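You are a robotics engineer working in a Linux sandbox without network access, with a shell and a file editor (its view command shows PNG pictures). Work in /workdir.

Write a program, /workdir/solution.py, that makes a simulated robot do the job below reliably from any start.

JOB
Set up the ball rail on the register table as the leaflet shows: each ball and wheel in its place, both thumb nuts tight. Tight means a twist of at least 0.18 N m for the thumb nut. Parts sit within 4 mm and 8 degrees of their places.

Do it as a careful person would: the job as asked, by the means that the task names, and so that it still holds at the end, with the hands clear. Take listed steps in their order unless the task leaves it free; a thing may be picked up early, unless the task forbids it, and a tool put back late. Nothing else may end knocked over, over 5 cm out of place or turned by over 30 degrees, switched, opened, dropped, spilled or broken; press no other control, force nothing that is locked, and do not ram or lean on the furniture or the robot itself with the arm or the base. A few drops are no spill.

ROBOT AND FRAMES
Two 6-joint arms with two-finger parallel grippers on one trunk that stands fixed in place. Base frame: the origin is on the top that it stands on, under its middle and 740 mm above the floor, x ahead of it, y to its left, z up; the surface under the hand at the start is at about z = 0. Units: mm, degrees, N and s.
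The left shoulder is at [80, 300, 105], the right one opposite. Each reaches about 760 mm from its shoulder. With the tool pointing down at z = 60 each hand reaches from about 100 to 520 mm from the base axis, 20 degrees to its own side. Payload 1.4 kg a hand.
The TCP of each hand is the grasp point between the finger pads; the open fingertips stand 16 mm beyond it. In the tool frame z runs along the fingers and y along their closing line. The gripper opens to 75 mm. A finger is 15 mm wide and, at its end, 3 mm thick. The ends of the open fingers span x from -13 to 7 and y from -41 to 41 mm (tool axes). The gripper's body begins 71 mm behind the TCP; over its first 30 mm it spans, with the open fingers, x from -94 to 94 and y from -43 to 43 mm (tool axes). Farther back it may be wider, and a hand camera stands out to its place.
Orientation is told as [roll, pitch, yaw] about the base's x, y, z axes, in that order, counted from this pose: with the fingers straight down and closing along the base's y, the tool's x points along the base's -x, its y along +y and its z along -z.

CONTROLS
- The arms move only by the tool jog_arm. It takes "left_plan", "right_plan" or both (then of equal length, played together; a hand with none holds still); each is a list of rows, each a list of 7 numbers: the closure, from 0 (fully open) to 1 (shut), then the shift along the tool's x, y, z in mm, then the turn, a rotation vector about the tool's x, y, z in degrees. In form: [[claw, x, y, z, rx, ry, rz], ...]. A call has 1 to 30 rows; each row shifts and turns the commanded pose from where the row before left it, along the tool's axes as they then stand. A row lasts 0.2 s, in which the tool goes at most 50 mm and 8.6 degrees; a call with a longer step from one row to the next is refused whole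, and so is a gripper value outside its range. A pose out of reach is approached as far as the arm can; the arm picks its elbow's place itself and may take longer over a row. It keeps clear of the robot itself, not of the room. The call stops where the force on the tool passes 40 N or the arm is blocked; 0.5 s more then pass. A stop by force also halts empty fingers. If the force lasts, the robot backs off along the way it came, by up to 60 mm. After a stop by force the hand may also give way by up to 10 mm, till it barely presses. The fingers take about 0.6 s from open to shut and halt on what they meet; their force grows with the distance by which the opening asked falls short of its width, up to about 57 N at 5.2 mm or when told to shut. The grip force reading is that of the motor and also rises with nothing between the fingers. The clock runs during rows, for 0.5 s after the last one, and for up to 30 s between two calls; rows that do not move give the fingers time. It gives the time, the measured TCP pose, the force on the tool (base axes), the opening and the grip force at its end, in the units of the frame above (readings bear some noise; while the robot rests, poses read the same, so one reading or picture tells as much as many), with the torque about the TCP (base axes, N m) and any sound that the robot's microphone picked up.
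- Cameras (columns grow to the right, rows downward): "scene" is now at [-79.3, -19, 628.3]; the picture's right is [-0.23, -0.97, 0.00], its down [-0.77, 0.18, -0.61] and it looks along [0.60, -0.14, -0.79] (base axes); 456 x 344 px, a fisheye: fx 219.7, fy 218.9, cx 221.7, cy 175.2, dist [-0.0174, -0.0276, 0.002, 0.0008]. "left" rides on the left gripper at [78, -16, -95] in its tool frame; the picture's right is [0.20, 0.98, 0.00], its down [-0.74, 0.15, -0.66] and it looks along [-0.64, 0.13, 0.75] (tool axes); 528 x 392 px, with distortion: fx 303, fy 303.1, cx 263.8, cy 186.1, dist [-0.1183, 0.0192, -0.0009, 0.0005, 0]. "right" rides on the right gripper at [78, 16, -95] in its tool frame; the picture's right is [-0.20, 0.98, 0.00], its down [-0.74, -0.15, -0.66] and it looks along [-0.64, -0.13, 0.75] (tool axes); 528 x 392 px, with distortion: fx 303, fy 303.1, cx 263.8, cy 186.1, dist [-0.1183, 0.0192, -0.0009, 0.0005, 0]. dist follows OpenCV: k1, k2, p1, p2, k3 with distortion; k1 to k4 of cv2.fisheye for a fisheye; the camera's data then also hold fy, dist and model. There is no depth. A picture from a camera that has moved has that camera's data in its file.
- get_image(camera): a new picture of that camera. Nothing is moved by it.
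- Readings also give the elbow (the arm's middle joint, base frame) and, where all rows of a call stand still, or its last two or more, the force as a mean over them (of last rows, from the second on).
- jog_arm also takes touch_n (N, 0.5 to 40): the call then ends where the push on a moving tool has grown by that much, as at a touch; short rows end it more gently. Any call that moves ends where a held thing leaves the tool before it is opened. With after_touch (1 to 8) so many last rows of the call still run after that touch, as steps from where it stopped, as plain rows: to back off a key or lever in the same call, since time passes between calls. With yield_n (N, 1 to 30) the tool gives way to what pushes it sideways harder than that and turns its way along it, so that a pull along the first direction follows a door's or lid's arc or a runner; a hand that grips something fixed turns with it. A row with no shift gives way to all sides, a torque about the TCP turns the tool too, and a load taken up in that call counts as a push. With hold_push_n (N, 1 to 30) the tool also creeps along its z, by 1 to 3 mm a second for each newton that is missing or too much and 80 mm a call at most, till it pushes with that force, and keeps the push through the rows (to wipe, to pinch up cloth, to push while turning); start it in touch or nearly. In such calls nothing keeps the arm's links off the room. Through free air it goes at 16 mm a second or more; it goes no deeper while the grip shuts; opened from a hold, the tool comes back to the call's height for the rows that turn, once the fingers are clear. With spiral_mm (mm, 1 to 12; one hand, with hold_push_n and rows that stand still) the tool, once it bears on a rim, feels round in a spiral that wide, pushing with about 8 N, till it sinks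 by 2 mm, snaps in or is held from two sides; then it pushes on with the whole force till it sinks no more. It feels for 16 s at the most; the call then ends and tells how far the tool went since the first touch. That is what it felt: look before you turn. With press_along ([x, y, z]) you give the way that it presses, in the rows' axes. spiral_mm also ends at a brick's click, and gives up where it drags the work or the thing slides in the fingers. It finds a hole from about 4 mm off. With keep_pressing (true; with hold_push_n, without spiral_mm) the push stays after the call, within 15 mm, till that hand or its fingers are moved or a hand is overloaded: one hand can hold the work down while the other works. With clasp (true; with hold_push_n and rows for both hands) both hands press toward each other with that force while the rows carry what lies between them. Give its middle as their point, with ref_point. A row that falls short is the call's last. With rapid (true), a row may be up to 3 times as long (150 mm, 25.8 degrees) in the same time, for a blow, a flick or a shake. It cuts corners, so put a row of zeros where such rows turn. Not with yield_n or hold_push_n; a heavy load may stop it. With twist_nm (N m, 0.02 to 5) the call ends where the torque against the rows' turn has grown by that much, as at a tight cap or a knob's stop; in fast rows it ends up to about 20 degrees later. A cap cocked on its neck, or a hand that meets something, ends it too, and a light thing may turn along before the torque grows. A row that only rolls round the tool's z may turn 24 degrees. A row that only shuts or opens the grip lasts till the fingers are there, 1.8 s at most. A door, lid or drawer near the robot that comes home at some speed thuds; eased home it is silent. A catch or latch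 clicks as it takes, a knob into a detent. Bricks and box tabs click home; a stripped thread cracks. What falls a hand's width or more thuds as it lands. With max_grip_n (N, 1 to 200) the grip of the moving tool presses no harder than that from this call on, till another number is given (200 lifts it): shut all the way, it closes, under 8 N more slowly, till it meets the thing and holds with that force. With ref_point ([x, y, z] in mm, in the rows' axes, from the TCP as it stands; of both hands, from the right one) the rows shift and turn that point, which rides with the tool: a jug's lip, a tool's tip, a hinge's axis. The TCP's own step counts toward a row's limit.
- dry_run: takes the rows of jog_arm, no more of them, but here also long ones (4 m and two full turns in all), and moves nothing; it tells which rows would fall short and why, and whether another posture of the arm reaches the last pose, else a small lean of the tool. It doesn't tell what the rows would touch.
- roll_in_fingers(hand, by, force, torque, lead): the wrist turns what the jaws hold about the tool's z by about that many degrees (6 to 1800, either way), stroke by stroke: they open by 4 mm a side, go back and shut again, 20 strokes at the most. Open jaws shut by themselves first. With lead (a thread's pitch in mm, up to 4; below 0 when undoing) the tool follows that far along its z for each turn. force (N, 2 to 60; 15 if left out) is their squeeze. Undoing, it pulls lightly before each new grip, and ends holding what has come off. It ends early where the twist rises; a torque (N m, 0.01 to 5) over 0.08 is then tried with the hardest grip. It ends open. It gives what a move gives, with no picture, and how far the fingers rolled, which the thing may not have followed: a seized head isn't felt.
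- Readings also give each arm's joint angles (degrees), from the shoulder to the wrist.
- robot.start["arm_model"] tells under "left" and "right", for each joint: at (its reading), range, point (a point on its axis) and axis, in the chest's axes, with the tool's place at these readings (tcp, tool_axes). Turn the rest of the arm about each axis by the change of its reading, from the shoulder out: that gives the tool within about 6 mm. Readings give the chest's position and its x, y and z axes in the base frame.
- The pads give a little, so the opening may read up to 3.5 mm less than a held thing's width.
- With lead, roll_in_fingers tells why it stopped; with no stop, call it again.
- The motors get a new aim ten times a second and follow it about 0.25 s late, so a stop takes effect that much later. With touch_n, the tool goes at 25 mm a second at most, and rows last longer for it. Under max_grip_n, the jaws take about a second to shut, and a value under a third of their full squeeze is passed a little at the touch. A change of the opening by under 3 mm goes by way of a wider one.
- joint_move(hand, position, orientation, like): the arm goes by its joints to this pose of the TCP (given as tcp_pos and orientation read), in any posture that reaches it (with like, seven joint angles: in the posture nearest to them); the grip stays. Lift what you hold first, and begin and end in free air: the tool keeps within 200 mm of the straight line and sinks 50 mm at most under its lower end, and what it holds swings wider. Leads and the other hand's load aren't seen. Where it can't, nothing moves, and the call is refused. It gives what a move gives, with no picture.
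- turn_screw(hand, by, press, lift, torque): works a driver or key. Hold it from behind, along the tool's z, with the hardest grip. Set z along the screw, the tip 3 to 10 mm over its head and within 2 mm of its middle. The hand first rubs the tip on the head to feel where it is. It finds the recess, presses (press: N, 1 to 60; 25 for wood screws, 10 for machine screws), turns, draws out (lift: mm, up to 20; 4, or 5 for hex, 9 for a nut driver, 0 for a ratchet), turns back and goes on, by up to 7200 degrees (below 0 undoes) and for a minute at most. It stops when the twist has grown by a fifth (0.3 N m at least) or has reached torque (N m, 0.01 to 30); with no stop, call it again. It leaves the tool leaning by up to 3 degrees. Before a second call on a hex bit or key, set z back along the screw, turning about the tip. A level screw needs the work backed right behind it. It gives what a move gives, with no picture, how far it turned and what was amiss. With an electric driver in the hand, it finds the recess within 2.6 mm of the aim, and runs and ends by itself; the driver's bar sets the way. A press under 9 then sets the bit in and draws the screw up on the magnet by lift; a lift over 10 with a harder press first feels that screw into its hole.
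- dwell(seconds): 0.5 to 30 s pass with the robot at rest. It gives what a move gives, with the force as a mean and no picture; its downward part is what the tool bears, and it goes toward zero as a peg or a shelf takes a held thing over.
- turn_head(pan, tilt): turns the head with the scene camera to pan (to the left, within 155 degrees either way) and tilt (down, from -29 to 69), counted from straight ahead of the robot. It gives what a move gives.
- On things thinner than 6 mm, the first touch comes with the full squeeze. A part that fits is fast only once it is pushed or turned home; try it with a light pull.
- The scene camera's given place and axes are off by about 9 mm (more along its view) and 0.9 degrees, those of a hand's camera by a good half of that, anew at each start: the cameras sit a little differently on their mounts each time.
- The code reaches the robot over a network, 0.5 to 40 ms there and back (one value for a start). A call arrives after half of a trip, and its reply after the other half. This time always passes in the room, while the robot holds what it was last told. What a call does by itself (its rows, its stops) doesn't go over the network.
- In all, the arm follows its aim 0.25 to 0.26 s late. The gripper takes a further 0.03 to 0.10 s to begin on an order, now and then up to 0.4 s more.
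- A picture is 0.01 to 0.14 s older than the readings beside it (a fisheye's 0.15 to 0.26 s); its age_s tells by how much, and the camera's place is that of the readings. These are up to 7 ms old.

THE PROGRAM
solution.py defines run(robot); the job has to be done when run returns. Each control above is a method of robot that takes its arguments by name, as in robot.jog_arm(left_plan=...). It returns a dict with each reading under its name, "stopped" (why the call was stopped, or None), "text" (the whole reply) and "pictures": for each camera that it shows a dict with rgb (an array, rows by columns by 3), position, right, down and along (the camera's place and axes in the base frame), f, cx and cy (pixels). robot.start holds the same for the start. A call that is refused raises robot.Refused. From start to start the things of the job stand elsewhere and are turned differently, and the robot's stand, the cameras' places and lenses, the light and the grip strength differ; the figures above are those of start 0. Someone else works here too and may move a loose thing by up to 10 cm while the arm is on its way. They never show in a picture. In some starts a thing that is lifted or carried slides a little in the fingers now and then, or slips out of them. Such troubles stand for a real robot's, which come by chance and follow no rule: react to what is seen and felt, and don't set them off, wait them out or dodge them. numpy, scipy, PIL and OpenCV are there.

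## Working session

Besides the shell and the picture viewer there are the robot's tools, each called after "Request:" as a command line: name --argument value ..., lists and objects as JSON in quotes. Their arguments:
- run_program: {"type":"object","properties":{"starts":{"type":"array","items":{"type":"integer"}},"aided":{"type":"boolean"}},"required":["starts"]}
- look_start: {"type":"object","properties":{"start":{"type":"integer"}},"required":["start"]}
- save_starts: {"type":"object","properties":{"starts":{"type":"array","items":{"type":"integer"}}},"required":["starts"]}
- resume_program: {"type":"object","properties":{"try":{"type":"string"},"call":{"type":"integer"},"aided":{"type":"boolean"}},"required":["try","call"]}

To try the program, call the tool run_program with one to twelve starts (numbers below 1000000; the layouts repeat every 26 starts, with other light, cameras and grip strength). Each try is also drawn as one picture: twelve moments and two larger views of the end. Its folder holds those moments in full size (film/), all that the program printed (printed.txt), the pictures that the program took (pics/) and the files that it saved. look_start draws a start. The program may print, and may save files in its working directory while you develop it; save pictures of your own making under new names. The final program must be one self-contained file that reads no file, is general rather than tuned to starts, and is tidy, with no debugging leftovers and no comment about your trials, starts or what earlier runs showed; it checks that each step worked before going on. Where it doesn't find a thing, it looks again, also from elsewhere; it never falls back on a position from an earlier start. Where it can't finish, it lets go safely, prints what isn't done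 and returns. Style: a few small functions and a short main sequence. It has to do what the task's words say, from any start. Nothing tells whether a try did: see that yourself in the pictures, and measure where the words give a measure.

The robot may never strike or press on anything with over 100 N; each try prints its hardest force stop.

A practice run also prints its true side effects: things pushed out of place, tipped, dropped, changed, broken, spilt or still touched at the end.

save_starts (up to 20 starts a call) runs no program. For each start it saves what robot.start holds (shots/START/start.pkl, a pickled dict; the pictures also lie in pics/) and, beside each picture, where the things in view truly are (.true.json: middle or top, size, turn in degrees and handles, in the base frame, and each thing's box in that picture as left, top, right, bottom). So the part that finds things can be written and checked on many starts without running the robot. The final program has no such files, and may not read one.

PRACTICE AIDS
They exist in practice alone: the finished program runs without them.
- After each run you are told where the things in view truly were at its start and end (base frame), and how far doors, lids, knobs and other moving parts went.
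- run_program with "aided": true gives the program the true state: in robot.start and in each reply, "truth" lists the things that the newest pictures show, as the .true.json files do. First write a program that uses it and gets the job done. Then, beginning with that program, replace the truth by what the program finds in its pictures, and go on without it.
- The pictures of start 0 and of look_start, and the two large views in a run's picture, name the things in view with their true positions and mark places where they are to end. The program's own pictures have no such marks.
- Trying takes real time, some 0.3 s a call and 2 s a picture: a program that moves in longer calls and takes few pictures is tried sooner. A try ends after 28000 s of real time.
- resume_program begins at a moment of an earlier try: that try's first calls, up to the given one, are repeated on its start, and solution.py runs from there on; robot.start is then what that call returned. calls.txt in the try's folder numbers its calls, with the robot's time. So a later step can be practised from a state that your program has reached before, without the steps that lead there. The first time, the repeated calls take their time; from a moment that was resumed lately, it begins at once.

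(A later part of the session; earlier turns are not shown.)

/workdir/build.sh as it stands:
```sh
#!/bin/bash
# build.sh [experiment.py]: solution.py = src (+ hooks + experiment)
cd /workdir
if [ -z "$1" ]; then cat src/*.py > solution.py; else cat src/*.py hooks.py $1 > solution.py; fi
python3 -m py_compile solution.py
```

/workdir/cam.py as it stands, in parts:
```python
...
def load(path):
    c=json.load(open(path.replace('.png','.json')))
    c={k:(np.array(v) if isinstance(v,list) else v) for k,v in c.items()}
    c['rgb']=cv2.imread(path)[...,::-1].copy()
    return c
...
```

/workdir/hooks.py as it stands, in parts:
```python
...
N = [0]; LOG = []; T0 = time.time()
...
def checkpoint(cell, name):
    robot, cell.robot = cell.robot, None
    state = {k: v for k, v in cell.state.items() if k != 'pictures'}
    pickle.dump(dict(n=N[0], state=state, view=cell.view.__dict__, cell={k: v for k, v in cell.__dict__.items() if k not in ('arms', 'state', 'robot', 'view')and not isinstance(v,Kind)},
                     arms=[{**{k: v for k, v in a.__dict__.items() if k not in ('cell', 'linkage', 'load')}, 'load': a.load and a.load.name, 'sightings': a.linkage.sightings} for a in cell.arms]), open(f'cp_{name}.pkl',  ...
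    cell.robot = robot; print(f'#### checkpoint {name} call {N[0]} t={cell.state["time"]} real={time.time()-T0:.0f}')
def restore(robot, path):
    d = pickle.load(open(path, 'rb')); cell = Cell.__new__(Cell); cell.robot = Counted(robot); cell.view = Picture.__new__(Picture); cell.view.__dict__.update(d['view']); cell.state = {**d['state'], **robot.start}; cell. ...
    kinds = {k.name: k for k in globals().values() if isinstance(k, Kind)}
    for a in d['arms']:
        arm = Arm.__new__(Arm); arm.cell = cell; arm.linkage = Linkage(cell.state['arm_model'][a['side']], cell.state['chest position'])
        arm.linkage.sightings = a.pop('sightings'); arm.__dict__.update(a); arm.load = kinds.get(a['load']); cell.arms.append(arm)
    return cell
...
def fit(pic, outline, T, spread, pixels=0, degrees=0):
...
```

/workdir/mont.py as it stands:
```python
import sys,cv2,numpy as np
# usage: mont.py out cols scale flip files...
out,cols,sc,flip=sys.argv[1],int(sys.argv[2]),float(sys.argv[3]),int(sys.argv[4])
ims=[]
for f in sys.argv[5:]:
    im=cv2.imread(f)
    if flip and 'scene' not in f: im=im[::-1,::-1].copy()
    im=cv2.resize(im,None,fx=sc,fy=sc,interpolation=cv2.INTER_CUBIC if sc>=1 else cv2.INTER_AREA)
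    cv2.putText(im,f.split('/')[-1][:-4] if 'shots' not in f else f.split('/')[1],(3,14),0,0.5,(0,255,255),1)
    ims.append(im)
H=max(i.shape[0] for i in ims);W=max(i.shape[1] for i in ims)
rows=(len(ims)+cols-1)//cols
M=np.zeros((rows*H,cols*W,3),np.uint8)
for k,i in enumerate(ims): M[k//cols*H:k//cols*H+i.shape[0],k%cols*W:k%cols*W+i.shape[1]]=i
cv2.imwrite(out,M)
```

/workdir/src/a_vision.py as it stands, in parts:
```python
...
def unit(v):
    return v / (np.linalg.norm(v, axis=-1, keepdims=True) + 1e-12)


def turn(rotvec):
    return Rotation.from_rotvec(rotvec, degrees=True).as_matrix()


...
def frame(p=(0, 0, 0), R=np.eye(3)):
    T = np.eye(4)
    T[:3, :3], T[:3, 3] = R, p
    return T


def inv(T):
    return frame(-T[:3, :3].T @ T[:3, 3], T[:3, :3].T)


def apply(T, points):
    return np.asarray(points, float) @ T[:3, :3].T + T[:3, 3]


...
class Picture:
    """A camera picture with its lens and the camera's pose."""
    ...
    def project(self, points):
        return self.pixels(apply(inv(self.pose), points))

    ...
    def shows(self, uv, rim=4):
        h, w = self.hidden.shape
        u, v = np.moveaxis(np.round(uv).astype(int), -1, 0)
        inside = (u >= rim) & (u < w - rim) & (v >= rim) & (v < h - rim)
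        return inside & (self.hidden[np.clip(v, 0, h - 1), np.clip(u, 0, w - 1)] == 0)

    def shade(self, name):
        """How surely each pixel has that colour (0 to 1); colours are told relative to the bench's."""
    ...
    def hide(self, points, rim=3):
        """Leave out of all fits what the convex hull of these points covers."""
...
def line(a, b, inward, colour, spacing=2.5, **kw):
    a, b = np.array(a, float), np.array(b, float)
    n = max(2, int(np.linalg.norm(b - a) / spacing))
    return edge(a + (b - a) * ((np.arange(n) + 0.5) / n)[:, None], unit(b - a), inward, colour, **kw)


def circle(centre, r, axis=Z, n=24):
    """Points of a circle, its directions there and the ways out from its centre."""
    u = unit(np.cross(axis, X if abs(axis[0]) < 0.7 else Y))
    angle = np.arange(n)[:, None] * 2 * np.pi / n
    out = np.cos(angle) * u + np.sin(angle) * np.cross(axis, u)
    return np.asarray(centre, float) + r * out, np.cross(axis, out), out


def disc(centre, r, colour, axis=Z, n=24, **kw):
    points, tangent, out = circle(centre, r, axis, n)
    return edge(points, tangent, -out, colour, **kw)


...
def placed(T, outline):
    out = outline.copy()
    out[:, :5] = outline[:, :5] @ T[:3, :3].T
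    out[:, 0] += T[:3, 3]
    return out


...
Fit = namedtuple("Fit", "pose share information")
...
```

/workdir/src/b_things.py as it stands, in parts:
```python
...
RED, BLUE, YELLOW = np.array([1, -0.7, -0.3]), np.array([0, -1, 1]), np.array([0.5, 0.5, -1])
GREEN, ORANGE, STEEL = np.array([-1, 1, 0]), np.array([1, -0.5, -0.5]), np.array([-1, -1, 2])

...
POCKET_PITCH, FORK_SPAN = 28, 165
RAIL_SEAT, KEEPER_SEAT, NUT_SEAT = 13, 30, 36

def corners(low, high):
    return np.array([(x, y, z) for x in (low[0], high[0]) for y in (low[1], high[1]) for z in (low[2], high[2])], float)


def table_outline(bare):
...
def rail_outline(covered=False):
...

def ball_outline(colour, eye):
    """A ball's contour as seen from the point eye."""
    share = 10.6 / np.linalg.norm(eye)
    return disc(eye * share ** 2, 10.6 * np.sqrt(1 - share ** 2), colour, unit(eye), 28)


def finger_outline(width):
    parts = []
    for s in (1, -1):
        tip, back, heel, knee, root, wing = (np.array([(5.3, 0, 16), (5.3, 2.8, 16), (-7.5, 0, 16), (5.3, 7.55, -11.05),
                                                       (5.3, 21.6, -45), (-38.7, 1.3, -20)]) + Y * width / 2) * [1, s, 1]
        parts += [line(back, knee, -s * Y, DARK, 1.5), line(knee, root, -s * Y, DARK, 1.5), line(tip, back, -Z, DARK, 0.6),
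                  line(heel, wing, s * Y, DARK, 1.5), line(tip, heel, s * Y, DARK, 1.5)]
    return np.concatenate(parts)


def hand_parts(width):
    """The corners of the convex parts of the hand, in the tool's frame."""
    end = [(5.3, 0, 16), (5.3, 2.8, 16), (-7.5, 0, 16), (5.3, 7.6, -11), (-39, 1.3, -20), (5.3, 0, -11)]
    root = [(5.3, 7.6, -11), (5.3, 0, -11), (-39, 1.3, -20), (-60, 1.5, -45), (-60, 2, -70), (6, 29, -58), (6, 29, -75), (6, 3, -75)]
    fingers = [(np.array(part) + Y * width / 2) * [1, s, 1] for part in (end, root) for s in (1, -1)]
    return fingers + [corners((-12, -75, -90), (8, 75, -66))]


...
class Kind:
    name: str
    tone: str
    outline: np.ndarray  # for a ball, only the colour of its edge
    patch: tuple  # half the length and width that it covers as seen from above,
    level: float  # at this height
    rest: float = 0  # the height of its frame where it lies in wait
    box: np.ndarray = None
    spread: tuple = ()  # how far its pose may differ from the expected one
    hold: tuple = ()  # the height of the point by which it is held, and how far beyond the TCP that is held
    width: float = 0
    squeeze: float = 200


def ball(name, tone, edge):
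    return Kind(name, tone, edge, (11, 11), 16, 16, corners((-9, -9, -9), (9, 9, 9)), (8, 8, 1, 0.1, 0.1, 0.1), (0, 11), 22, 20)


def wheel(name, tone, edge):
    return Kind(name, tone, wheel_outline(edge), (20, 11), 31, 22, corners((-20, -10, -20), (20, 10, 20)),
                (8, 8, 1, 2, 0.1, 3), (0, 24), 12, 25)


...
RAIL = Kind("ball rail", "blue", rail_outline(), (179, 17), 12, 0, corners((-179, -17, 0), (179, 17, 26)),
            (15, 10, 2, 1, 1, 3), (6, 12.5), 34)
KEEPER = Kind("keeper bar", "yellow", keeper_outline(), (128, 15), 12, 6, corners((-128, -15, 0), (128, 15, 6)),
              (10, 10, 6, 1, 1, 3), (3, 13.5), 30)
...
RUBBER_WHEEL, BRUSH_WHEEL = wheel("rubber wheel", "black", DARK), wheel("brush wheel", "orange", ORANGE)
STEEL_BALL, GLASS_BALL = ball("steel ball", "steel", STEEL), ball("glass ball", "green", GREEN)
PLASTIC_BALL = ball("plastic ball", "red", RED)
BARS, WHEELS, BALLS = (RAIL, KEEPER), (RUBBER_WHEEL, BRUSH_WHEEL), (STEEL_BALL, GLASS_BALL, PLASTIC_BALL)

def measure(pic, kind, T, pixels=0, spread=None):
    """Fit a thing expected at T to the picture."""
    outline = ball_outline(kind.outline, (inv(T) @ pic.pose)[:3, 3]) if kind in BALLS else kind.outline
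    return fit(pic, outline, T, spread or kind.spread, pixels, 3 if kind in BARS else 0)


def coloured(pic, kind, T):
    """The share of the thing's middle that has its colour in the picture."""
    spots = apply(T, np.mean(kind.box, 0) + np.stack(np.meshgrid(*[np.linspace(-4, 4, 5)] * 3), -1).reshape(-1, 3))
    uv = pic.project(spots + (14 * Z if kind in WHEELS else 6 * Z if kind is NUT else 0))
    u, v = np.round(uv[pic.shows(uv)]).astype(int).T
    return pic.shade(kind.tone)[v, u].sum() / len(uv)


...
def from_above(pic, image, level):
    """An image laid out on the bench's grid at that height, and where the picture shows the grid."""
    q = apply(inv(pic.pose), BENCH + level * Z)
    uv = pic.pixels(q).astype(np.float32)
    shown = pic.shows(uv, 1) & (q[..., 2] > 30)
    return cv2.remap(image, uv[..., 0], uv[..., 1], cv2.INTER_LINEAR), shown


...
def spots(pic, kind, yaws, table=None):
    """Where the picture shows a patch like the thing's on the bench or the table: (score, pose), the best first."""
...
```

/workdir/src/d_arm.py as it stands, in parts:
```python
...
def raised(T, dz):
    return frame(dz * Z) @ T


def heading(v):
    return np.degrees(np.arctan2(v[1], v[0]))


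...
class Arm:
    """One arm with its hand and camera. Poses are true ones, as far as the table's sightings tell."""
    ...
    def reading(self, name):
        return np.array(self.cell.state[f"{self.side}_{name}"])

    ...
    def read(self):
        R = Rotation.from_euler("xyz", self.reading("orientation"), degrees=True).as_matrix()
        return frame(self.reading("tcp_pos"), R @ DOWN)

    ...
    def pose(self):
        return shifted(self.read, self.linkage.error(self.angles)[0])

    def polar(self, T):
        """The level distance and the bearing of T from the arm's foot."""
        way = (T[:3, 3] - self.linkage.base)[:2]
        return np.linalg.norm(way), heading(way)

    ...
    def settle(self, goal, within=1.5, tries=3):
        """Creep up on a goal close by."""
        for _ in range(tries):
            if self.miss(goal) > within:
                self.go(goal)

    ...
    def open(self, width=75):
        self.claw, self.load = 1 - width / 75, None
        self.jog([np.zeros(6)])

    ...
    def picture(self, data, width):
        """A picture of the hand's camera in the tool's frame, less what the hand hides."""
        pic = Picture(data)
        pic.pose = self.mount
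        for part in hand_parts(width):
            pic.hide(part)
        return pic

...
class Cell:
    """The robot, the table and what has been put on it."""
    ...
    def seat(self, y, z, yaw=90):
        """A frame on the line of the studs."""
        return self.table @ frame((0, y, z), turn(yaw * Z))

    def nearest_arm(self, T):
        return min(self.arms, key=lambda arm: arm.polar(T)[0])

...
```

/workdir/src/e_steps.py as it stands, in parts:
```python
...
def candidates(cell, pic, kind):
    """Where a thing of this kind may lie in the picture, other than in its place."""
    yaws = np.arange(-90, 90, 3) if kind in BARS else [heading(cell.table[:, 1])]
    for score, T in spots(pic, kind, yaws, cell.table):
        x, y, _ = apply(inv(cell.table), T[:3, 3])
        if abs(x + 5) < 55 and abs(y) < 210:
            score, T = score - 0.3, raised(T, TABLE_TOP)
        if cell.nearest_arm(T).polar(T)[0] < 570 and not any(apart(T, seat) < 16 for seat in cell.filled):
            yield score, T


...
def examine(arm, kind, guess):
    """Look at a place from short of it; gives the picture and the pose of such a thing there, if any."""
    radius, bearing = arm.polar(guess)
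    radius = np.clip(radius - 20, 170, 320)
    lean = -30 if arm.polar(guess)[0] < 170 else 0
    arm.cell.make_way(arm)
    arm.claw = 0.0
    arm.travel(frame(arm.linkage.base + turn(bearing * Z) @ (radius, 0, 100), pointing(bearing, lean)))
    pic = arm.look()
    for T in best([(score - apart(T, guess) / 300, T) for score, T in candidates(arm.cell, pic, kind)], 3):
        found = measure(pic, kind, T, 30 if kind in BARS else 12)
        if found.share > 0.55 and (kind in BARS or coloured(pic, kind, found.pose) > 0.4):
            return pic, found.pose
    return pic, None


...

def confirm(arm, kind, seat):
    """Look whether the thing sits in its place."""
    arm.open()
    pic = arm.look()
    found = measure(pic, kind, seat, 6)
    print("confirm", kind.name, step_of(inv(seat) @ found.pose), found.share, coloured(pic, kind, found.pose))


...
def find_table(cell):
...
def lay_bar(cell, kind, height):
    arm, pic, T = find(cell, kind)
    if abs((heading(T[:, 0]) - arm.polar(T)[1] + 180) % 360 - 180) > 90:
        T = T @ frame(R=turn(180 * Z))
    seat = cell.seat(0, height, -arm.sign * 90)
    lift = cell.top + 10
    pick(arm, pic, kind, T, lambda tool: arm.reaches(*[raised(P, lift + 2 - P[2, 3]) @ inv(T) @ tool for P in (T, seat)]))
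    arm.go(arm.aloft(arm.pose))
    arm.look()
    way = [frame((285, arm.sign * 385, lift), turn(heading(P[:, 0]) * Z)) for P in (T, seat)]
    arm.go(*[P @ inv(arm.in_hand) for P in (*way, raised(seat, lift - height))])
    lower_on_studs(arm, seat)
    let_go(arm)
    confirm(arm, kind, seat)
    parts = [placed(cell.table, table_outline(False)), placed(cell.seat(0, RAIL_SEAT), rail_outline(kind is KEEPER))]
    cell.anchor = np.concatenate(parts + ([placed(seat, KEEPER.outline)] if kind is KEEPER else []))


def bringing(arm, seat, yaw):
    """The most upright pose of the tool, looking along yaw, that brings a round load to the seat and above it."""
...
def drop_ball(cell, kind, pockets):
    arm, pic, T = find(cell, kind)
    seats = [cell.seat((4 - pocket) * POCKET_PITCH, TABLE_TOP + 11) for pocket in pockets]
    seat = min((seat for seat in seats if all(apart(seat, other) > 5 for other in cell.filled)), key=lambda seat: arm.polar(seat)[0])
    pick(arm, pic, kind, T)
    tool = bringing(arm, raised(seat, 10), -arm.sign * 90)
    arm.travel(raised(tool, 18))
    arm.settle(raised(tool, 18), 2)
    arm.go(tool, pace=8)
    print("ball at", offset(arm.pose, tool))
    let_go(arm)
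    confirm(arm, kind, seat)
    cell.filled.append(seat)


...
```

View /workdir/v/a.png

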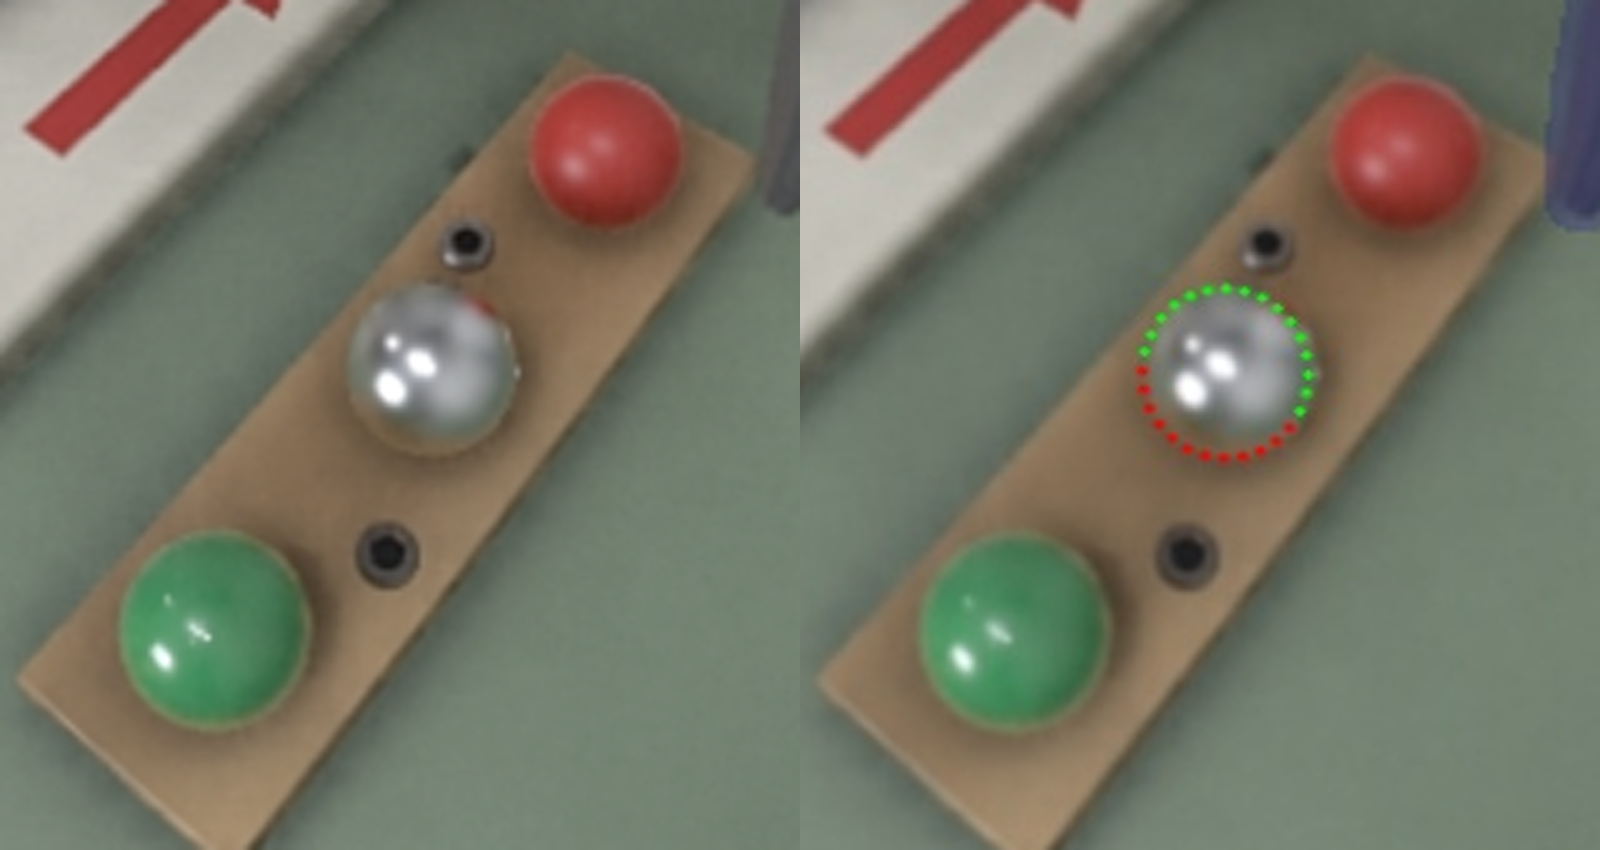

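```bash
cd /workdir && cat t_spots.py | head -40; cat src/*.py > lib.py; python3 - <<'E'
import pickle,cv2,numpy as np
from lib import *
import lib
lib.BENCH = np.stack(np.meshgrid(np.arange(-200, 900, 3.), np.arange(-900, 900, 3.), [0.0], indexing="ij"), -1)[:, :, 0]
ims=[]
for s in (0,1,2,3,5,8):
    st=pickle.load(open(f'shots/{s}/start.pkl','rb'))
    pic=Picture(st['pictures']['scene'])
    im,sh=from_above(pic,pic.rgb,0)
    im=(255*(np.clip(im,0,255)/255)**.7).astype(np.uint8)[::-1,::-1,::-1].copy()
    for y in (-600,-500,0): 
        u=int((897-y)/3); cv2.line(im,(u,0),(u,im.shape[0]),(0,0,255),1)
    for x in (0,500):
        v=int((898-x)/3); cv2.line(im,(0,v),(im.shape[1],v),(0,0,255),1)
    ims.append(im)
cv2.imwrite('v/a.png',np.vstack([np.hstack(ims[:3]),np.hstack(ims[3:])]))
E
```

```text
exec(open('src/a_vision.py').read()+open('src/b_things.py').read())
import pickle,json,glob,time
np.set_printoptions(suppress=True,precision=1,linewidth=220)
for s in range(20):
    st=pickle.load(open(f'shots/{s}/start.pkl','rb')); pic=Picture(st['pictures']['scene'])
    tr=[t for f in glob.glob(f'shots/{s}/pics/*.true.json') for t in json.load(open(f))['things']]
    print('==',s); t0=time.time()
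    for kind,yaws,n in ((TABLE,np.arange(60,121,2),2),(RAIL,np.arange(-90,90,3),2),(KEEPER,np.arange(-90,90,3),2),(NUT,(0,),5),(RUBBER_WHEEL,(90,),4),(BRUSH_WHEEL,(90,),3),(STEEL_BALL,(0,),4),(GLASS_BALL,(0,),3),(PLASTIC_BALL,(0,),5)):
        if s>=4 and kind is not TABLE and kind is not RAIL and kind is not KEEPER and s%4: continue
        sp=spots(pic,kind,yaws,None if kind is TABLE else tb)[:n]; tb=(sp[0][1]@frame((0,-5,0),turn(-90*Z))) if kind is TABLE else tb; true=[t for t in tr if t['name']==kind.name]
        o=[]
        for sc,T in sp:
            d=min([(np.hypot(*(T[:2,3]-t['centre'][:2])),t['yaw']) for t in true] or [(999,0)])
            o.append(f"{sc:.2f}@{T[0,3]:.0f},{T[1,3]:.0f}"+(f",{rotvec(T[:3,:3])[2]:.0f}" if len(yaws)>1 else '')+(f" [{d[0]:.0f}"+(f" y{d[1]}" if len(yaws)>1 else '')+"]" if d[0]<60 else ''))
        print('  ',kind.name,' | '.join(o))
print(time.time()-t0)
```

View /workdir/v/a.png

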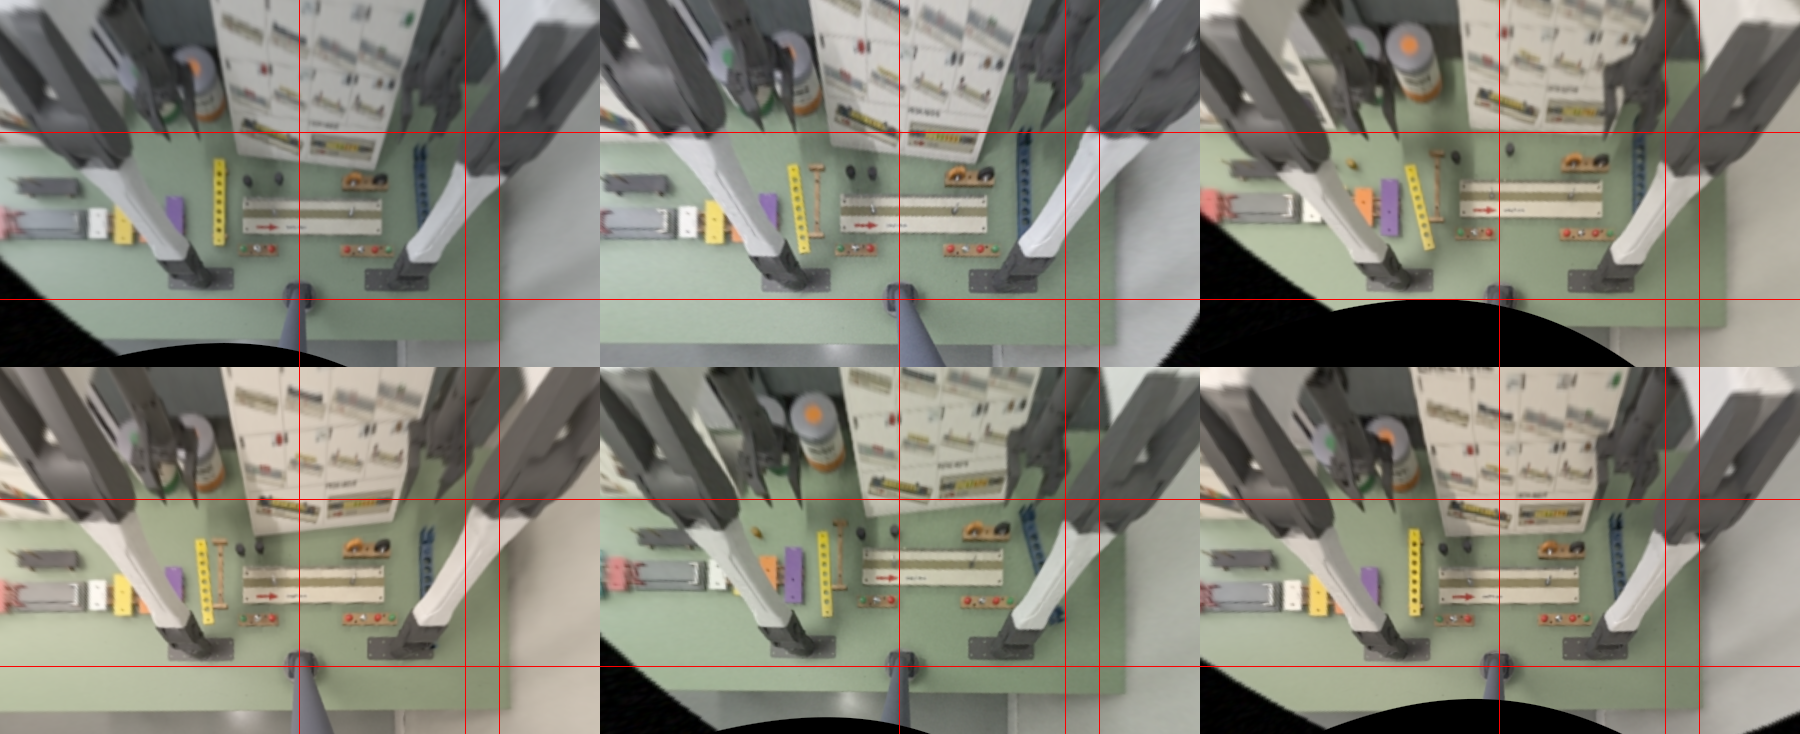

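```bash
cd /workdir && python3 - <<'E'
import re
def sub(f,a,b,n=1):
    s=open(f).read(); assert a in s,(f,a); open(f,'w').write(s.replace(a,b) if n==0 else s.replace(a,b,n))
sub('src/b_things.py','RAIL_SEAT, KEEPER_SEAT, NUT_SEAT = 13, 30, 36','RAIL_SEAT, KEEPER_SEAT, NUT_SEAT = 15, 32, 38')
sub('src/b_things.py','''    """A ball's contour as seen from the point eye."""
    share = 10.6 / np.linalg.norm(eye)
    return disc(eye * share ** 2, 10.6 * np.sqrt(1 - share ** 2), colour, unit(eye), 28)
''','''    """A ball's contour as seen from the point eye; low down, steel mirrors what it lies on and has none."""
    share = 10.6 / np.linalg.norm(eye)
    contour = disc(eye * share ** 2, 10.6 * np.sqrt(1 - share ** 2), colour, unit(eye), 36)
    return contour[contour[:, 0, 2] > -1] if colour is STEEL else contour
''')
sub('src/e_steps.py','''        if cell.nearest_arm(T).polar(T)[0] < 570 and not''','''        if -130 < x < 320 and abs(y) < 470 and not''')
sub('src/e_steps.py','''    way = [frame((285, arm.sign * 385, lift), turn(heading(P[:, 0]) * Z)) for P in (T, seat)]''','''    way = [frame(apply(cell.table, (30, arm.sign * 345, lift)), turn(heading(P[:, 0]) * Z)) for P in (T, seat)]''')
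sub('src/e_steps.py','''    confirm(arm, kind, seat)
    parts = [placed(cell.table, table_outline(False)), placed(cell.seat(0, RAIL_SEAT), rail_outline(kind is KEEPER))]
    cell.anchor = np.concatenate(parts + ([placed(seat, KEEPER.outline)] if kind is KEEPER else []))
''','''    parts = [placed(cell.table, table_outline(False)), placed(cell.seat(0, RAIL_SEAT), rail_outline(kind is KEEPER))]
    cell.anchor = np.concatenate(parts + ([placed(seat, KEEPER.outline)] if kind is KEEPER else []))
    confirm(arm, kind, seat)
''')
sub('src/e_steps.py','''    arm.settle(raised(tool, 18), 2)
''','''    arm.look()
    tool = bringing(arm, raised(seat, 10), -arm.sign * 90)
    arm.settle(raised(tool, 18), 2)
''')
s=open('hooks.py').read()
s+='''
_look = Arm.look
LOOKS = []
def look(self):
    try:
        pic = None; pic = _look(self); return pic
    finally:
        d = self.cell.state['pictures'][self.side]
        LOOKS.append(dict(n=N[0], side=self.side, data={**d, 'rgb': cv2.imencode('.png', d['rgb'])[1]}, pose=None if pic is None else pic.pose, mount=self.mount, tool=self.pose, width=float(self.reading('width')),
                          load=self.load and self.load.name, in_hand=self.in_hand, table=self.cell.table, who=sys._getframe(1).f_code.co_name))
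        pickle.dump(LOOKS[-1], open(f'look{N[0]:03d}.pkl', 'wb'))
Arm.look = look
'''
open('hooks.py','w').write(s)
E
cat > x1.py <<'E'

def run(robot):
    cell = Cell(robot)
    find_table(cell); checkpoint(cell, 'table')
    lay_bar(cell, RAIL, RAIL_SEAT); checkpoint(cell, 'rail')
    for kind, pockets in ((STEEL_BALL, (1, 2)), (GLASS_BALL, (3, 4)), (PLASTIC_BALL, (5, 6, 7))):
        for _ in pockets:
            drop_ball(cell, kind, pockets)
        checkpoint(cell, kind.tone)
    lay_bar(cell, KEEPER, KEEPER_SEAT); checkpoint(cell, 'keeper')
E
./build.sh x1.py; df -h . | tail -1
```

```text
/dev/vda        252G  2.0G   80G   3% /
```

Request:
run_program --starts '[0]'

```text
start 0: the program crashed; ended at 65 s after 49 calls; force stops 0; side effects: none; picture: runs/012_start0/film.png
truly, at the start (base frame, mm): ball rail middle [288.0, -379.0, 13.0], turned 4.0 degrees; keeper bar middle [285.0, 240.0, 15.0], turned 0.0 degrees; steel ball middle [147.0, 125.0, 16.0], turned -90.0 degrees; glass ball middle [147.0, 167.0, 16.0], turned -90.0 degrees; rubber wheel middle [353.0, -241.0, 22.0], turned -90.0 degrees; brush wheel middle [353.0, -161.0, 22.0], turned -90.0 degrees; thumb nut middle [349.0, 155.0, 13.0], turned -157.0 degrees; thumb nut middle [358.0, 62.0, 13.0], turned 164.0 degrees; orange ink can middle [595.0, 285.0, 46.0], turned -80.0 degrees; colour strip middle [220.0, 375.0, 14.0], turned 0.0 degrees; post nut middle [345.0, 485.0, 12.0], turned -180.0 degrees; green ink can middle [585.0, 420.0, 46.0], turned -87.0 degrees; leaflet middle [515.0, -30.0, 133.0], turned -96.0 degrees; colour strip middle [220.0, 525.0, 14.0], turned 0.0 degrees; front cover middle [220.0, 600.0, 14.0], turned 0.0 degrees
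truly, at the end (base frame, mm): ball rail middle [254.0, -40.0, 28.0], turned 90.0 degrees; keeper bar middle [285.0, 240.0, 15.0], turned 0.0 degrees; steel ball middle [147.0, 125.0, 16.0], turned -90.0 degrees; glass ball middle [147.0, 167.0, 16.0], turned -90.0 degrees; plastic ball middle [147.0, 83.0, 16.0], turned -90.0 degrees; rubber wheel middle [353.0, -241.0, 22.0], turned -90.0 degrees; brush wheel middle [353.0, -161.0, 22.0], turned -90.0 degrees; thumb nut middle [358.0, 62.0, 13.0], turned 164.0 degrees; colour strip middle [220.0, 375.0, 14.0], turned 0.0 degrees; leaflet middle [515.0, -30.0, 133.0], turned -96.0 degrees; colour strip middle [220.0, 525.0, 14.0], turned 0.0 degrees
 sight n=892 share 0.95 step [ 0.33  0.33  0.32 -0.01 -0.1   0.15]
   [19] fit calibrate n=170 share 0.95 step [-6.81 -3.15 -6.92 -0.47 -0.21  0.46]
   [19] fit sight n=892 share 0.94 step [12.88 -8.76 -0.07 -0.86  2.42 -2.75]
   [19] fit sight n=892 share 0.90 step [-1.89  1.13  1.87  0.05 -0.27  0.35]
   [19] fit sight n=892 share 0.92 step [-0.92 -0.64  1.73 -0.2   0.04  0.04]
   [19] fit sight n=892 share 0.91 step [ 1.18 -0.63 -0.05 -0.06 -0.06 -0.25]
   [19] fit sight n=892 share 0.94 step [-0.54 -0.83 -0.06  0.05  0.16 -0.19]
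   [19] fit sight n=892 share 0.90 step [-0.05  1.1  -0.2   0.05 -0.04  0.25]
   [19] fit sight n=892 share 0.92 step [-1.06 -0.53  1.45 -0.1   0.07  0.12]
   [19] fit sight n=892 share 0.91 step [ 1.19 -0.62 -0.15 -0.07 -0.07 -0.24]
#### checkpoint table call 21 t=26.7 real=40
   [23] fit examine_blue n=1224 share 0.79 step [-23.79  -1.34   0.09  -0.19  -0.03   0.94]
   [25] fit pick_blue n=1224 share 0.75 step [0.22 0.18 0.21 0.29 0.05 0.25]
   [30] fit look_blue n=1224 share 0.63 step [ 0.51 -0.02  0.57 -0.93  0.08  0.09]
   [33] fit look_blue n=1224 share 0.63 step [ 0.   -0.18  0.14  0.21  0.04 -0.01]
over [-0.22 -0.22  0.22  0.    0.13 -0.02]
down [43.55 42.47]
seated [-0.02 -0.35  0.26 -0.3  -0.06 -0.01] [0.2 0.9 0.7]
   [43] fit sight n=1772 share 0.75 step [-0.   -0.49 -0.25  0.11 -0.08 -0.15]
   [43] fit confirm_blue n=1224 share 0.77 step [ 0.03  0.   -0.09  0.02  0.    0.03]
confirm ball rail [ 0.03  0.   -0.09  0.02  0.    0.03] 0.7656286547576945 0.2354417
#### checkpoint rail call 43 t=55.8 real=82
   [46] fit sight n=1772 share 0.76 step [ 0.24 -0.22  0.01 -0.11  0.14 -0.19]
   [46] fit examine_steel n=22 share 0.82 step [ 1.26  1.02 -0.04  0.    0.   -0.  ]
   [49] fit sight n=1772 share 0.62 step [-0.96  0.33 -1.2   0.16  0.01 -0.3 ]
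   [49] fit pick_steel n=25 share 0.50 step [-0.17  0.67  0.19  0.    0.   -0.  ]
Traceback (most recent call last):
  File "solution.py", line 1107, in run
    drop_ball(cell, kind, pockets)
    ~~~~~~~~~^^^^^^^^^^^^^^^^^^^^^
  File "solution.py", line 1017, in drop_ball
    pick(arm, pic, kind, T)
    ~~~~^^^^^^^^^^^^^^^^^^^
  File "solution.py", line 909, in pick
    raise Trouble(f"the {kind.name} has been moved")
<run_path>.Trouble: the steel ball has been moved
```

```bash
cd /workdir && cat > dl.py <<'E'
import pickle,glob,cv2,numpy as np,sys
exec(''.join(open(f).read() for f in sorted(glob.glob('/workdir/src/*.py'))))
np.set_printoptions(suppress=True,precision=2,linewidth=220)
def load_look(f):
    d=pickle.load(open(f,'rb')); data={**d['data'],'rgb':cv2.imdecode(d['data']['rgb'],1)}
    pic=Picture(data); pic.pose=d['mount']
    for part in hand_parts(d['width']): pic.hide(part)
    pic.pose=d['pose'] if d['pose'] is not None else d['tool']@d['mount']
    return pic,d
def show(pic,g=.75): return (255*(np.clip(pic.rgb,0,255)/255)**g).astype(np.uint8)[...,::-1].copy()
E
python3 - <<'E'
exec(open('dl.py').read())
rows=[]
for n in (46,49):
    pic,d=load_look(f'runs/012_start0/look{n:03d}.pkl')
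    g=lambda a: cv2.cvtColor((255*a).astype(np.uint8),cv2.COLOR_GRAY2BGR)
    o=cv2.resize(cv2.imread(glob.glob(f'runs/012_start0/f{n:03d}*steel.jpg')[0]),(528,392))
    rows.append(np.hstack([o,g(pic.shade('steel'))[::-1,::-1],g(pic.shade('bench')+pic.shade('wood'))[::-1,::-1]]))
    print([(round(s,2),T[:3,3]) for s,T in spots(pic,STEEL_BALL,[0],d['table'])[:4]])
cv2.imwrite('v/a.png',np.vstack(rows))
E
```

```text
[(np.float32(0.66), array([136., 126.,  16.])), (np.float32(0.53), array([ 0., 52., 16.])), (np.float32(0.48), array([ 280., -140.,   16.])), (np.float32(0.47), array([284., 142.,  16.]))]
[(np.float32(0.6), array([134., 126.,  16.])), (np.float32(0.59), array([ 4., 50., 16.])), (np.float32(0.4), array([284.,  80.,  16.])), (np.float32(0.39), array([282.,  46.,  16.]))]
```

View /workdir/v/a.png

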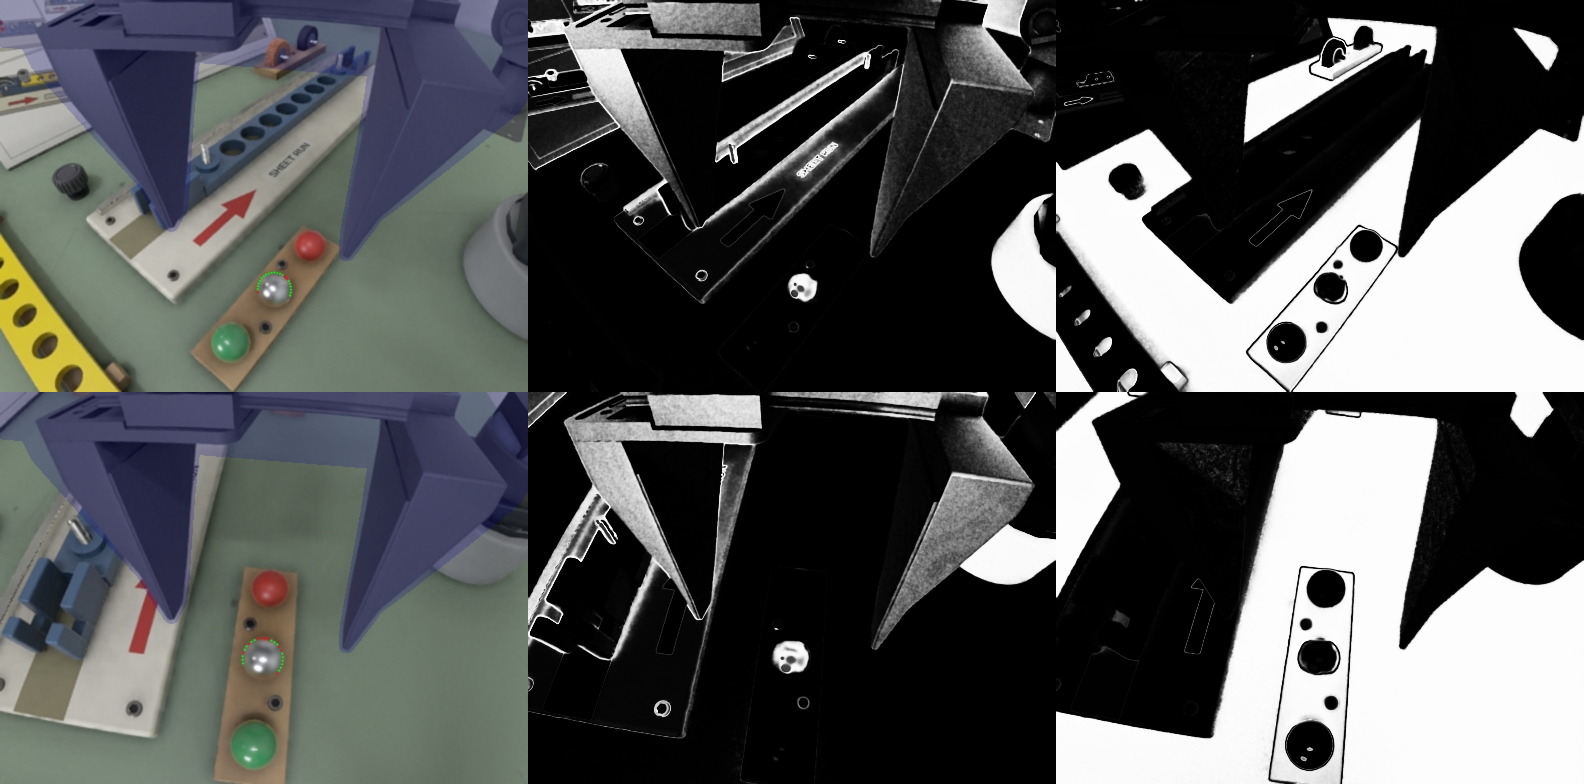

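```bash
cd /workdir && cat > ed.py <<'E'
def sub(f,a,b,n=1):
    s=open(f).read(); assert a in s,(f,a); open(f,'w').write(s.replace(a,b) if n==0 else s.replace(a,b,n))
def between(f,a,b,new):
    s=open(f).read(); i=s.index(a); j=s.index(b,i) if b else len(s); open(f,'w').write(s[:i]+new+s[j:])
E
python3 - <<'E'
from ed import *
f='src/b_things.py'
between(f,'def ball_outline','def finger_outline','')
sub(f,'    outline: np.ndarray  # for a ball, only the colour of its edge\n','    outline: np.ndarray\n')
between(f,'def ball(name','def wheel(name','''def ball(name, tone):
    return Kind(name, tone, None, (11, 11), 16, 16, corners((-9, -9, -9), (9, 9, 9)), (8, 8, 0.5), (0, 11), 22, 20)


''')
sub(f,'''ball("steel ball", "steel", STEEL), ball("glass ball", "green", GREEN)
PLASTIC_BALL = ball("plastic ball", "red", RED)''','''ball("steel ball", "steel"), ball("glass ball", "green")
PLASTIC_BALL = ball("plastic ball", "red")''')
sub(f,'GREEN, ORANGE, STEEL = np.array([-1, 1, 0]), np.array([1, -0.5, -0.5]), np.array([-1, -1, 2])','ORANGE, STEEL = np.array([1, -0.5, -0.5]), np.array([-1, -1, 2])')
between(f,'def measure(','def coloured','''def fit_ball(pic, kind, T, spread):
    """Fit a ball to the round patch of its colour within 10 mm of T."""
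    sight = unit(T[:3, 3] - pic.pose[:3, 3])
    across = unit(np.cross(sight, pic.pose[:3, 1]))
    a, b = np.meshgrid(*[np.arange(-28, 28.1, 0.5)] * 2)
    grid, r = a[..., None] * across + b[..., None] * np.cross(sight, across), np.hypot(a, b)
    uv = pic.project(T[:3, 3] + grid).astype(np.float32)
    shown = np.float32(pic.shows(uv, 1))
    colour = shown * cv2.remap(pic.shade(kind.tone), uv[..., 0], uv[..., 1], cv2.INTER_LINEAR)
    inside, around = (cv2.filter2D(colour, -1, stencil) / (cv2.filter2D(shown, -1, stencil) + 50)
                      for stencil in (np.float32(np.clip((11 - r) / 3, 0, 1)), np.float32((r > 11) & (r < 15))))
    score = np.where(r < 10, inside - around, -1)
    shift, way = (grid.reshape(-1, 3)[score.argmax()] @ T[:3, :3], sight @ T[:3, :3])
    weighed = way / np.square(spread[:3])
    return Fit(T @ frame(shift - way * (shift @ weighed) / (way @ weighed)), score.max(), None)


def measure(pic, kind, T, pixels=0, spread=None):
    """Fit a thing expected at T to the picture."""
    if kind in BALLS:
        return fit_ball(pic, kind, T, spread or kind.spread)
    return fit(pic, kind.outline, T, spread or kind.spread, pixels, 3 if kind in BARS else 0)


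''')
s=open('hooks.py').read()
s+='''
_fit_ball = fit_ball
def fit_ball(pic, kind, T, spread):
    r = _fit_ball(pic, kind, T, spread); who = sys._getframe(2).f_code.co_name + '_' + kind.tone
    print(f'   [{N[0]}] ball {who} share {r.share:.2f} step', (inv(T) @ r.pose)[:3, 3])
    im = (255 * (np.clip(pic.rgb, 0, 255) / 255) ** .75).astype(np.uint8)[..., ::-1].copy()
    im = cv2.resize(im, None, fx=1.5, fy=1.5, interpolation=cv2.INTER_CUBIC)
    for q in pic.project(circle(r.pose[:3, 3], 11, unit(r.pose[:3, 3] - pic.pose[:3, 3]))[0]): cv2.circle(im, tuple(int(v) for v in np.round(((q + .5) * 1.5 - .5) * 8)), 7, (0, 255, 255), -1, cv2.LINE_AA, 3)
    LOG.append(0); cv2.imwrite(f'f{N[0]:03d}_{len(LOG):03d}_{who}.jpg', im[::-1, ::-1])
    return r
'''
open('hooks.py','w').write(s)
E
python3 - <<'E'
exec(open('dl.py').read())
for n in (46,49):
    pic,d=load_look(f'runs/012_start0/look{n:03d}.pkl')
    for k,y in ((STEEL_BALL,165),(GLASS_BALL,207),(PLASTIC_BALL,123)):
        T=d['table']@frame((-108,y,16)); r=measure(pic,k,T); print(k.name,r.share,(inv(T)@r.pose)[:3,3])
E
cat > x1.py <<'E'

def run(robot):
    cell = restore(robot, '/workdir/runs/012_start0/cp_rail.pkl')
    for kind, pockets in ((STEEL_BALL, (1, 2)), (GLASS_BALL, (3, 4)), (PLASTIC_BALL, (5, 6, 7))):
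        for _ in pockets:
            drop_ball(cell, kind, pockets)
        checkpoint(cell, kind.tone)
    lay_bar(cell, KEEPER, KEEPER_SEAT); checkpoint(cell, 'keeper')
E
./build.sh x1.py
```

```text
steel ball 0.6424089 [ 0.66 -0.89  0.  ]
glass ball 0.91392946 [-0.35  0.39 -0.  ]
plastic ball 0.8684013 [0. 0. 0.]
steel ball 0.6491628 [-0.89 -1.16  0.  ]
glass ball 0.9121203 [-1.05  0.38  0.  ]
plastic ball 0.8762977 [-0.5  -0.07  0.  ]
```

Request:
resume_program --try "012_start0" --call 43

```text
start 0: the program crashed; ended at 98 s after 29 calls; force stops 0; side effects: rail ball0 is still touched; rail ball4 is still touched; picture: runs/013_start0/film.png
truly, at the start (base frame, mm): ball rail middle [288.0, -379.0, 13.0], turned 4.0 degrees; keeper bar middle [285.0, 240.0, 15.0], turned 0.0 degrees; steel ball middle [147.0, 125.0, 16.0], turned -90.0 degrees; glass ball middle [147.0, 167.0, 16.0], turned -90.0 degrees; rubber wheel middle [353.0, -241.0, 22.0], turned -90.0 degrees; brush wheel middle [353.0, -161.0, 22.0], turned -90.0 degrees; thumb nut middle [349.0, 155.0, 13.0], turned -157.0 degrees; thumb nut middle [358.0, 62.0, 13.0], turned 164.0 degrees; orange ink can middle [595.0, 285.0, 46.0], turned -80.0 degrees; colour strip middle [220.0, 375.0, 14.0], turned 0.0 degrees; post nut middle [345.0, 485.0, 12.0], turned -180.0 degrees; green ink can middle [585.0, 420.0, 46.0], turned -87.0 degrees; leaflet middle [515.0, -30.0, 133.0], turned -96.0 degrees; colour strip middle [220.0, 525.0, 14.0], turned 0.0 degrees; front cover middle [220.0, 600.0, 14.0], turned 0.0 degrees
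truly, at the end (base frame, mm): ball rail middle [254.0, -40.0, 28.0], turned 90.0 degrees; keeper bar middle [285.0, 240.0, 15.0], turned 0.0 degrees; steel ball middle [147.0, -186.0, 16.0], turned -90.0 degrees; steel ball middle [254.0, 43.0, 23.0], turned -125.0 degrees; glass ball middle [147.0, -270.0, 16.0], turned -90.0 degrees; plastic ball middle [148.0, -144.0, 16.0], turned -88.0 degrees; plastic ball middle [147.0, 83.0, 16.0], turned -90.0 degrees; plastic ball middle [147.0, -228.0, 16.0], turned -90.0 degrees; rubber wheel middle [353.0, -241.0, 22.0], turned -90.0 degrees; brush wheel middle [353.0, -161.0, 22.0], turned -90.0 degrees; thumb nut middle [349.0, 155.0, 13.0], turned -157.0 degrees; thumb nut middle [358.0, 62.0, 13.0], turned 164.0 degrees; colour strip middle [220.0, 375.0, 14.0], turned 0.0 degrees; colour strip middle [220.0, 450.0, 14.0], turned 0.0 degrees; post nut middle [345.0, 485.0, 12.0], turned -180.0 degrees; front cover middle [220.0, 600.0, 14.0], turned 0.0 degrees
   [46] fit sight n=1772 share 0.76 step [-0.54  0.08 -0.39  0.02  0.21 -0.21]
   [46] ball examine_steel share 0.65 step [-0.3  0.4  0. ]
   [49] fit sight n=1772 share 0.73 step [ 0.39 -1.4   0.55 -0.2  -0.07 -0.02]
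   [49] ball pick_steel share 0.63 step [-0.17  0.47 -0.  ]
   [55] ball look_steel share 0.46 step [ 0.34  0.62 -1.77]
   [55] fit sight n=1772 share 0.74 step [-0.32 -0.05 -0.92 -0.13 -0.23  0.18]
ball at [-0.49  0.42 -0.28 -0.01 -0.09  0.01]
   [61] fit sight n=1772 share 0.77 step [-0.97 -0.13 -0.41  0.02 -0.17  0.03]
   [61] ball confirm_steel share 0.66 step [-3.33 -0.68  0.01]
confirm steel ball [-3.33 -0.68  0.01  0.    0.    0.  ] 0.6618481 0.82549196
   [63] ! right hand out of reach, approached as far as the arm can: row 11 (row 11: joint 4 at its end (1 is at the shoulder); short by 7.0 mm and 5.0 degrees)
   [64] fit sight n=1772 share 0.75 step [-0.67 -2.05  0.42 -0.4   0.14 -0.02]
   [64] ball examine_steel share 0.67 step [ 0.35  0.36 -0.  ]
   [67] fit sight n=1772 share 0.51 step [ 0.57 -0.03 -0.23 -0.02 -0.1   0.19]
   [67] ball pick_steel share 0.71 step [0.93 1.3  0.  ]
Traceback (most recent call last):
  File "solution.py", line 1126, in run
    drop_ball(cell, kind, pockets)
    ~~~~~~~~~^^^^^^^^^^^^^^^^^^^^^
  File "solution.py", line 1028, in drop_ball
    pick(arm, pic, kind, T)
    ~~~~^^^^^^^^^^^^^^^^^^^
  File "solution.py", line 929, in pick
    raise Trouble(f"the fingers missed the {kind.name}")
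<run_path>.Trouble: the fingers missed the steel ball
```

```bash
cd /workdir && python3 mont.py v/a.png 2 1 0 runs/013_start0/f055*steel.jpg runs/013_start0/f061*steel.jpg runs/013_start0/f064*steel.jpg runs/013_start0/f067*steel.jpg; ls runs/013_start0/film
```

```text
00_0s.png
01_14s.png
02_21s.png
03_33s.png
04_38s.png
05_51s.png
06_56s.png
07_67s.png
08_73s.png
09_85s.png
10_91s.png
11_98s.png
```

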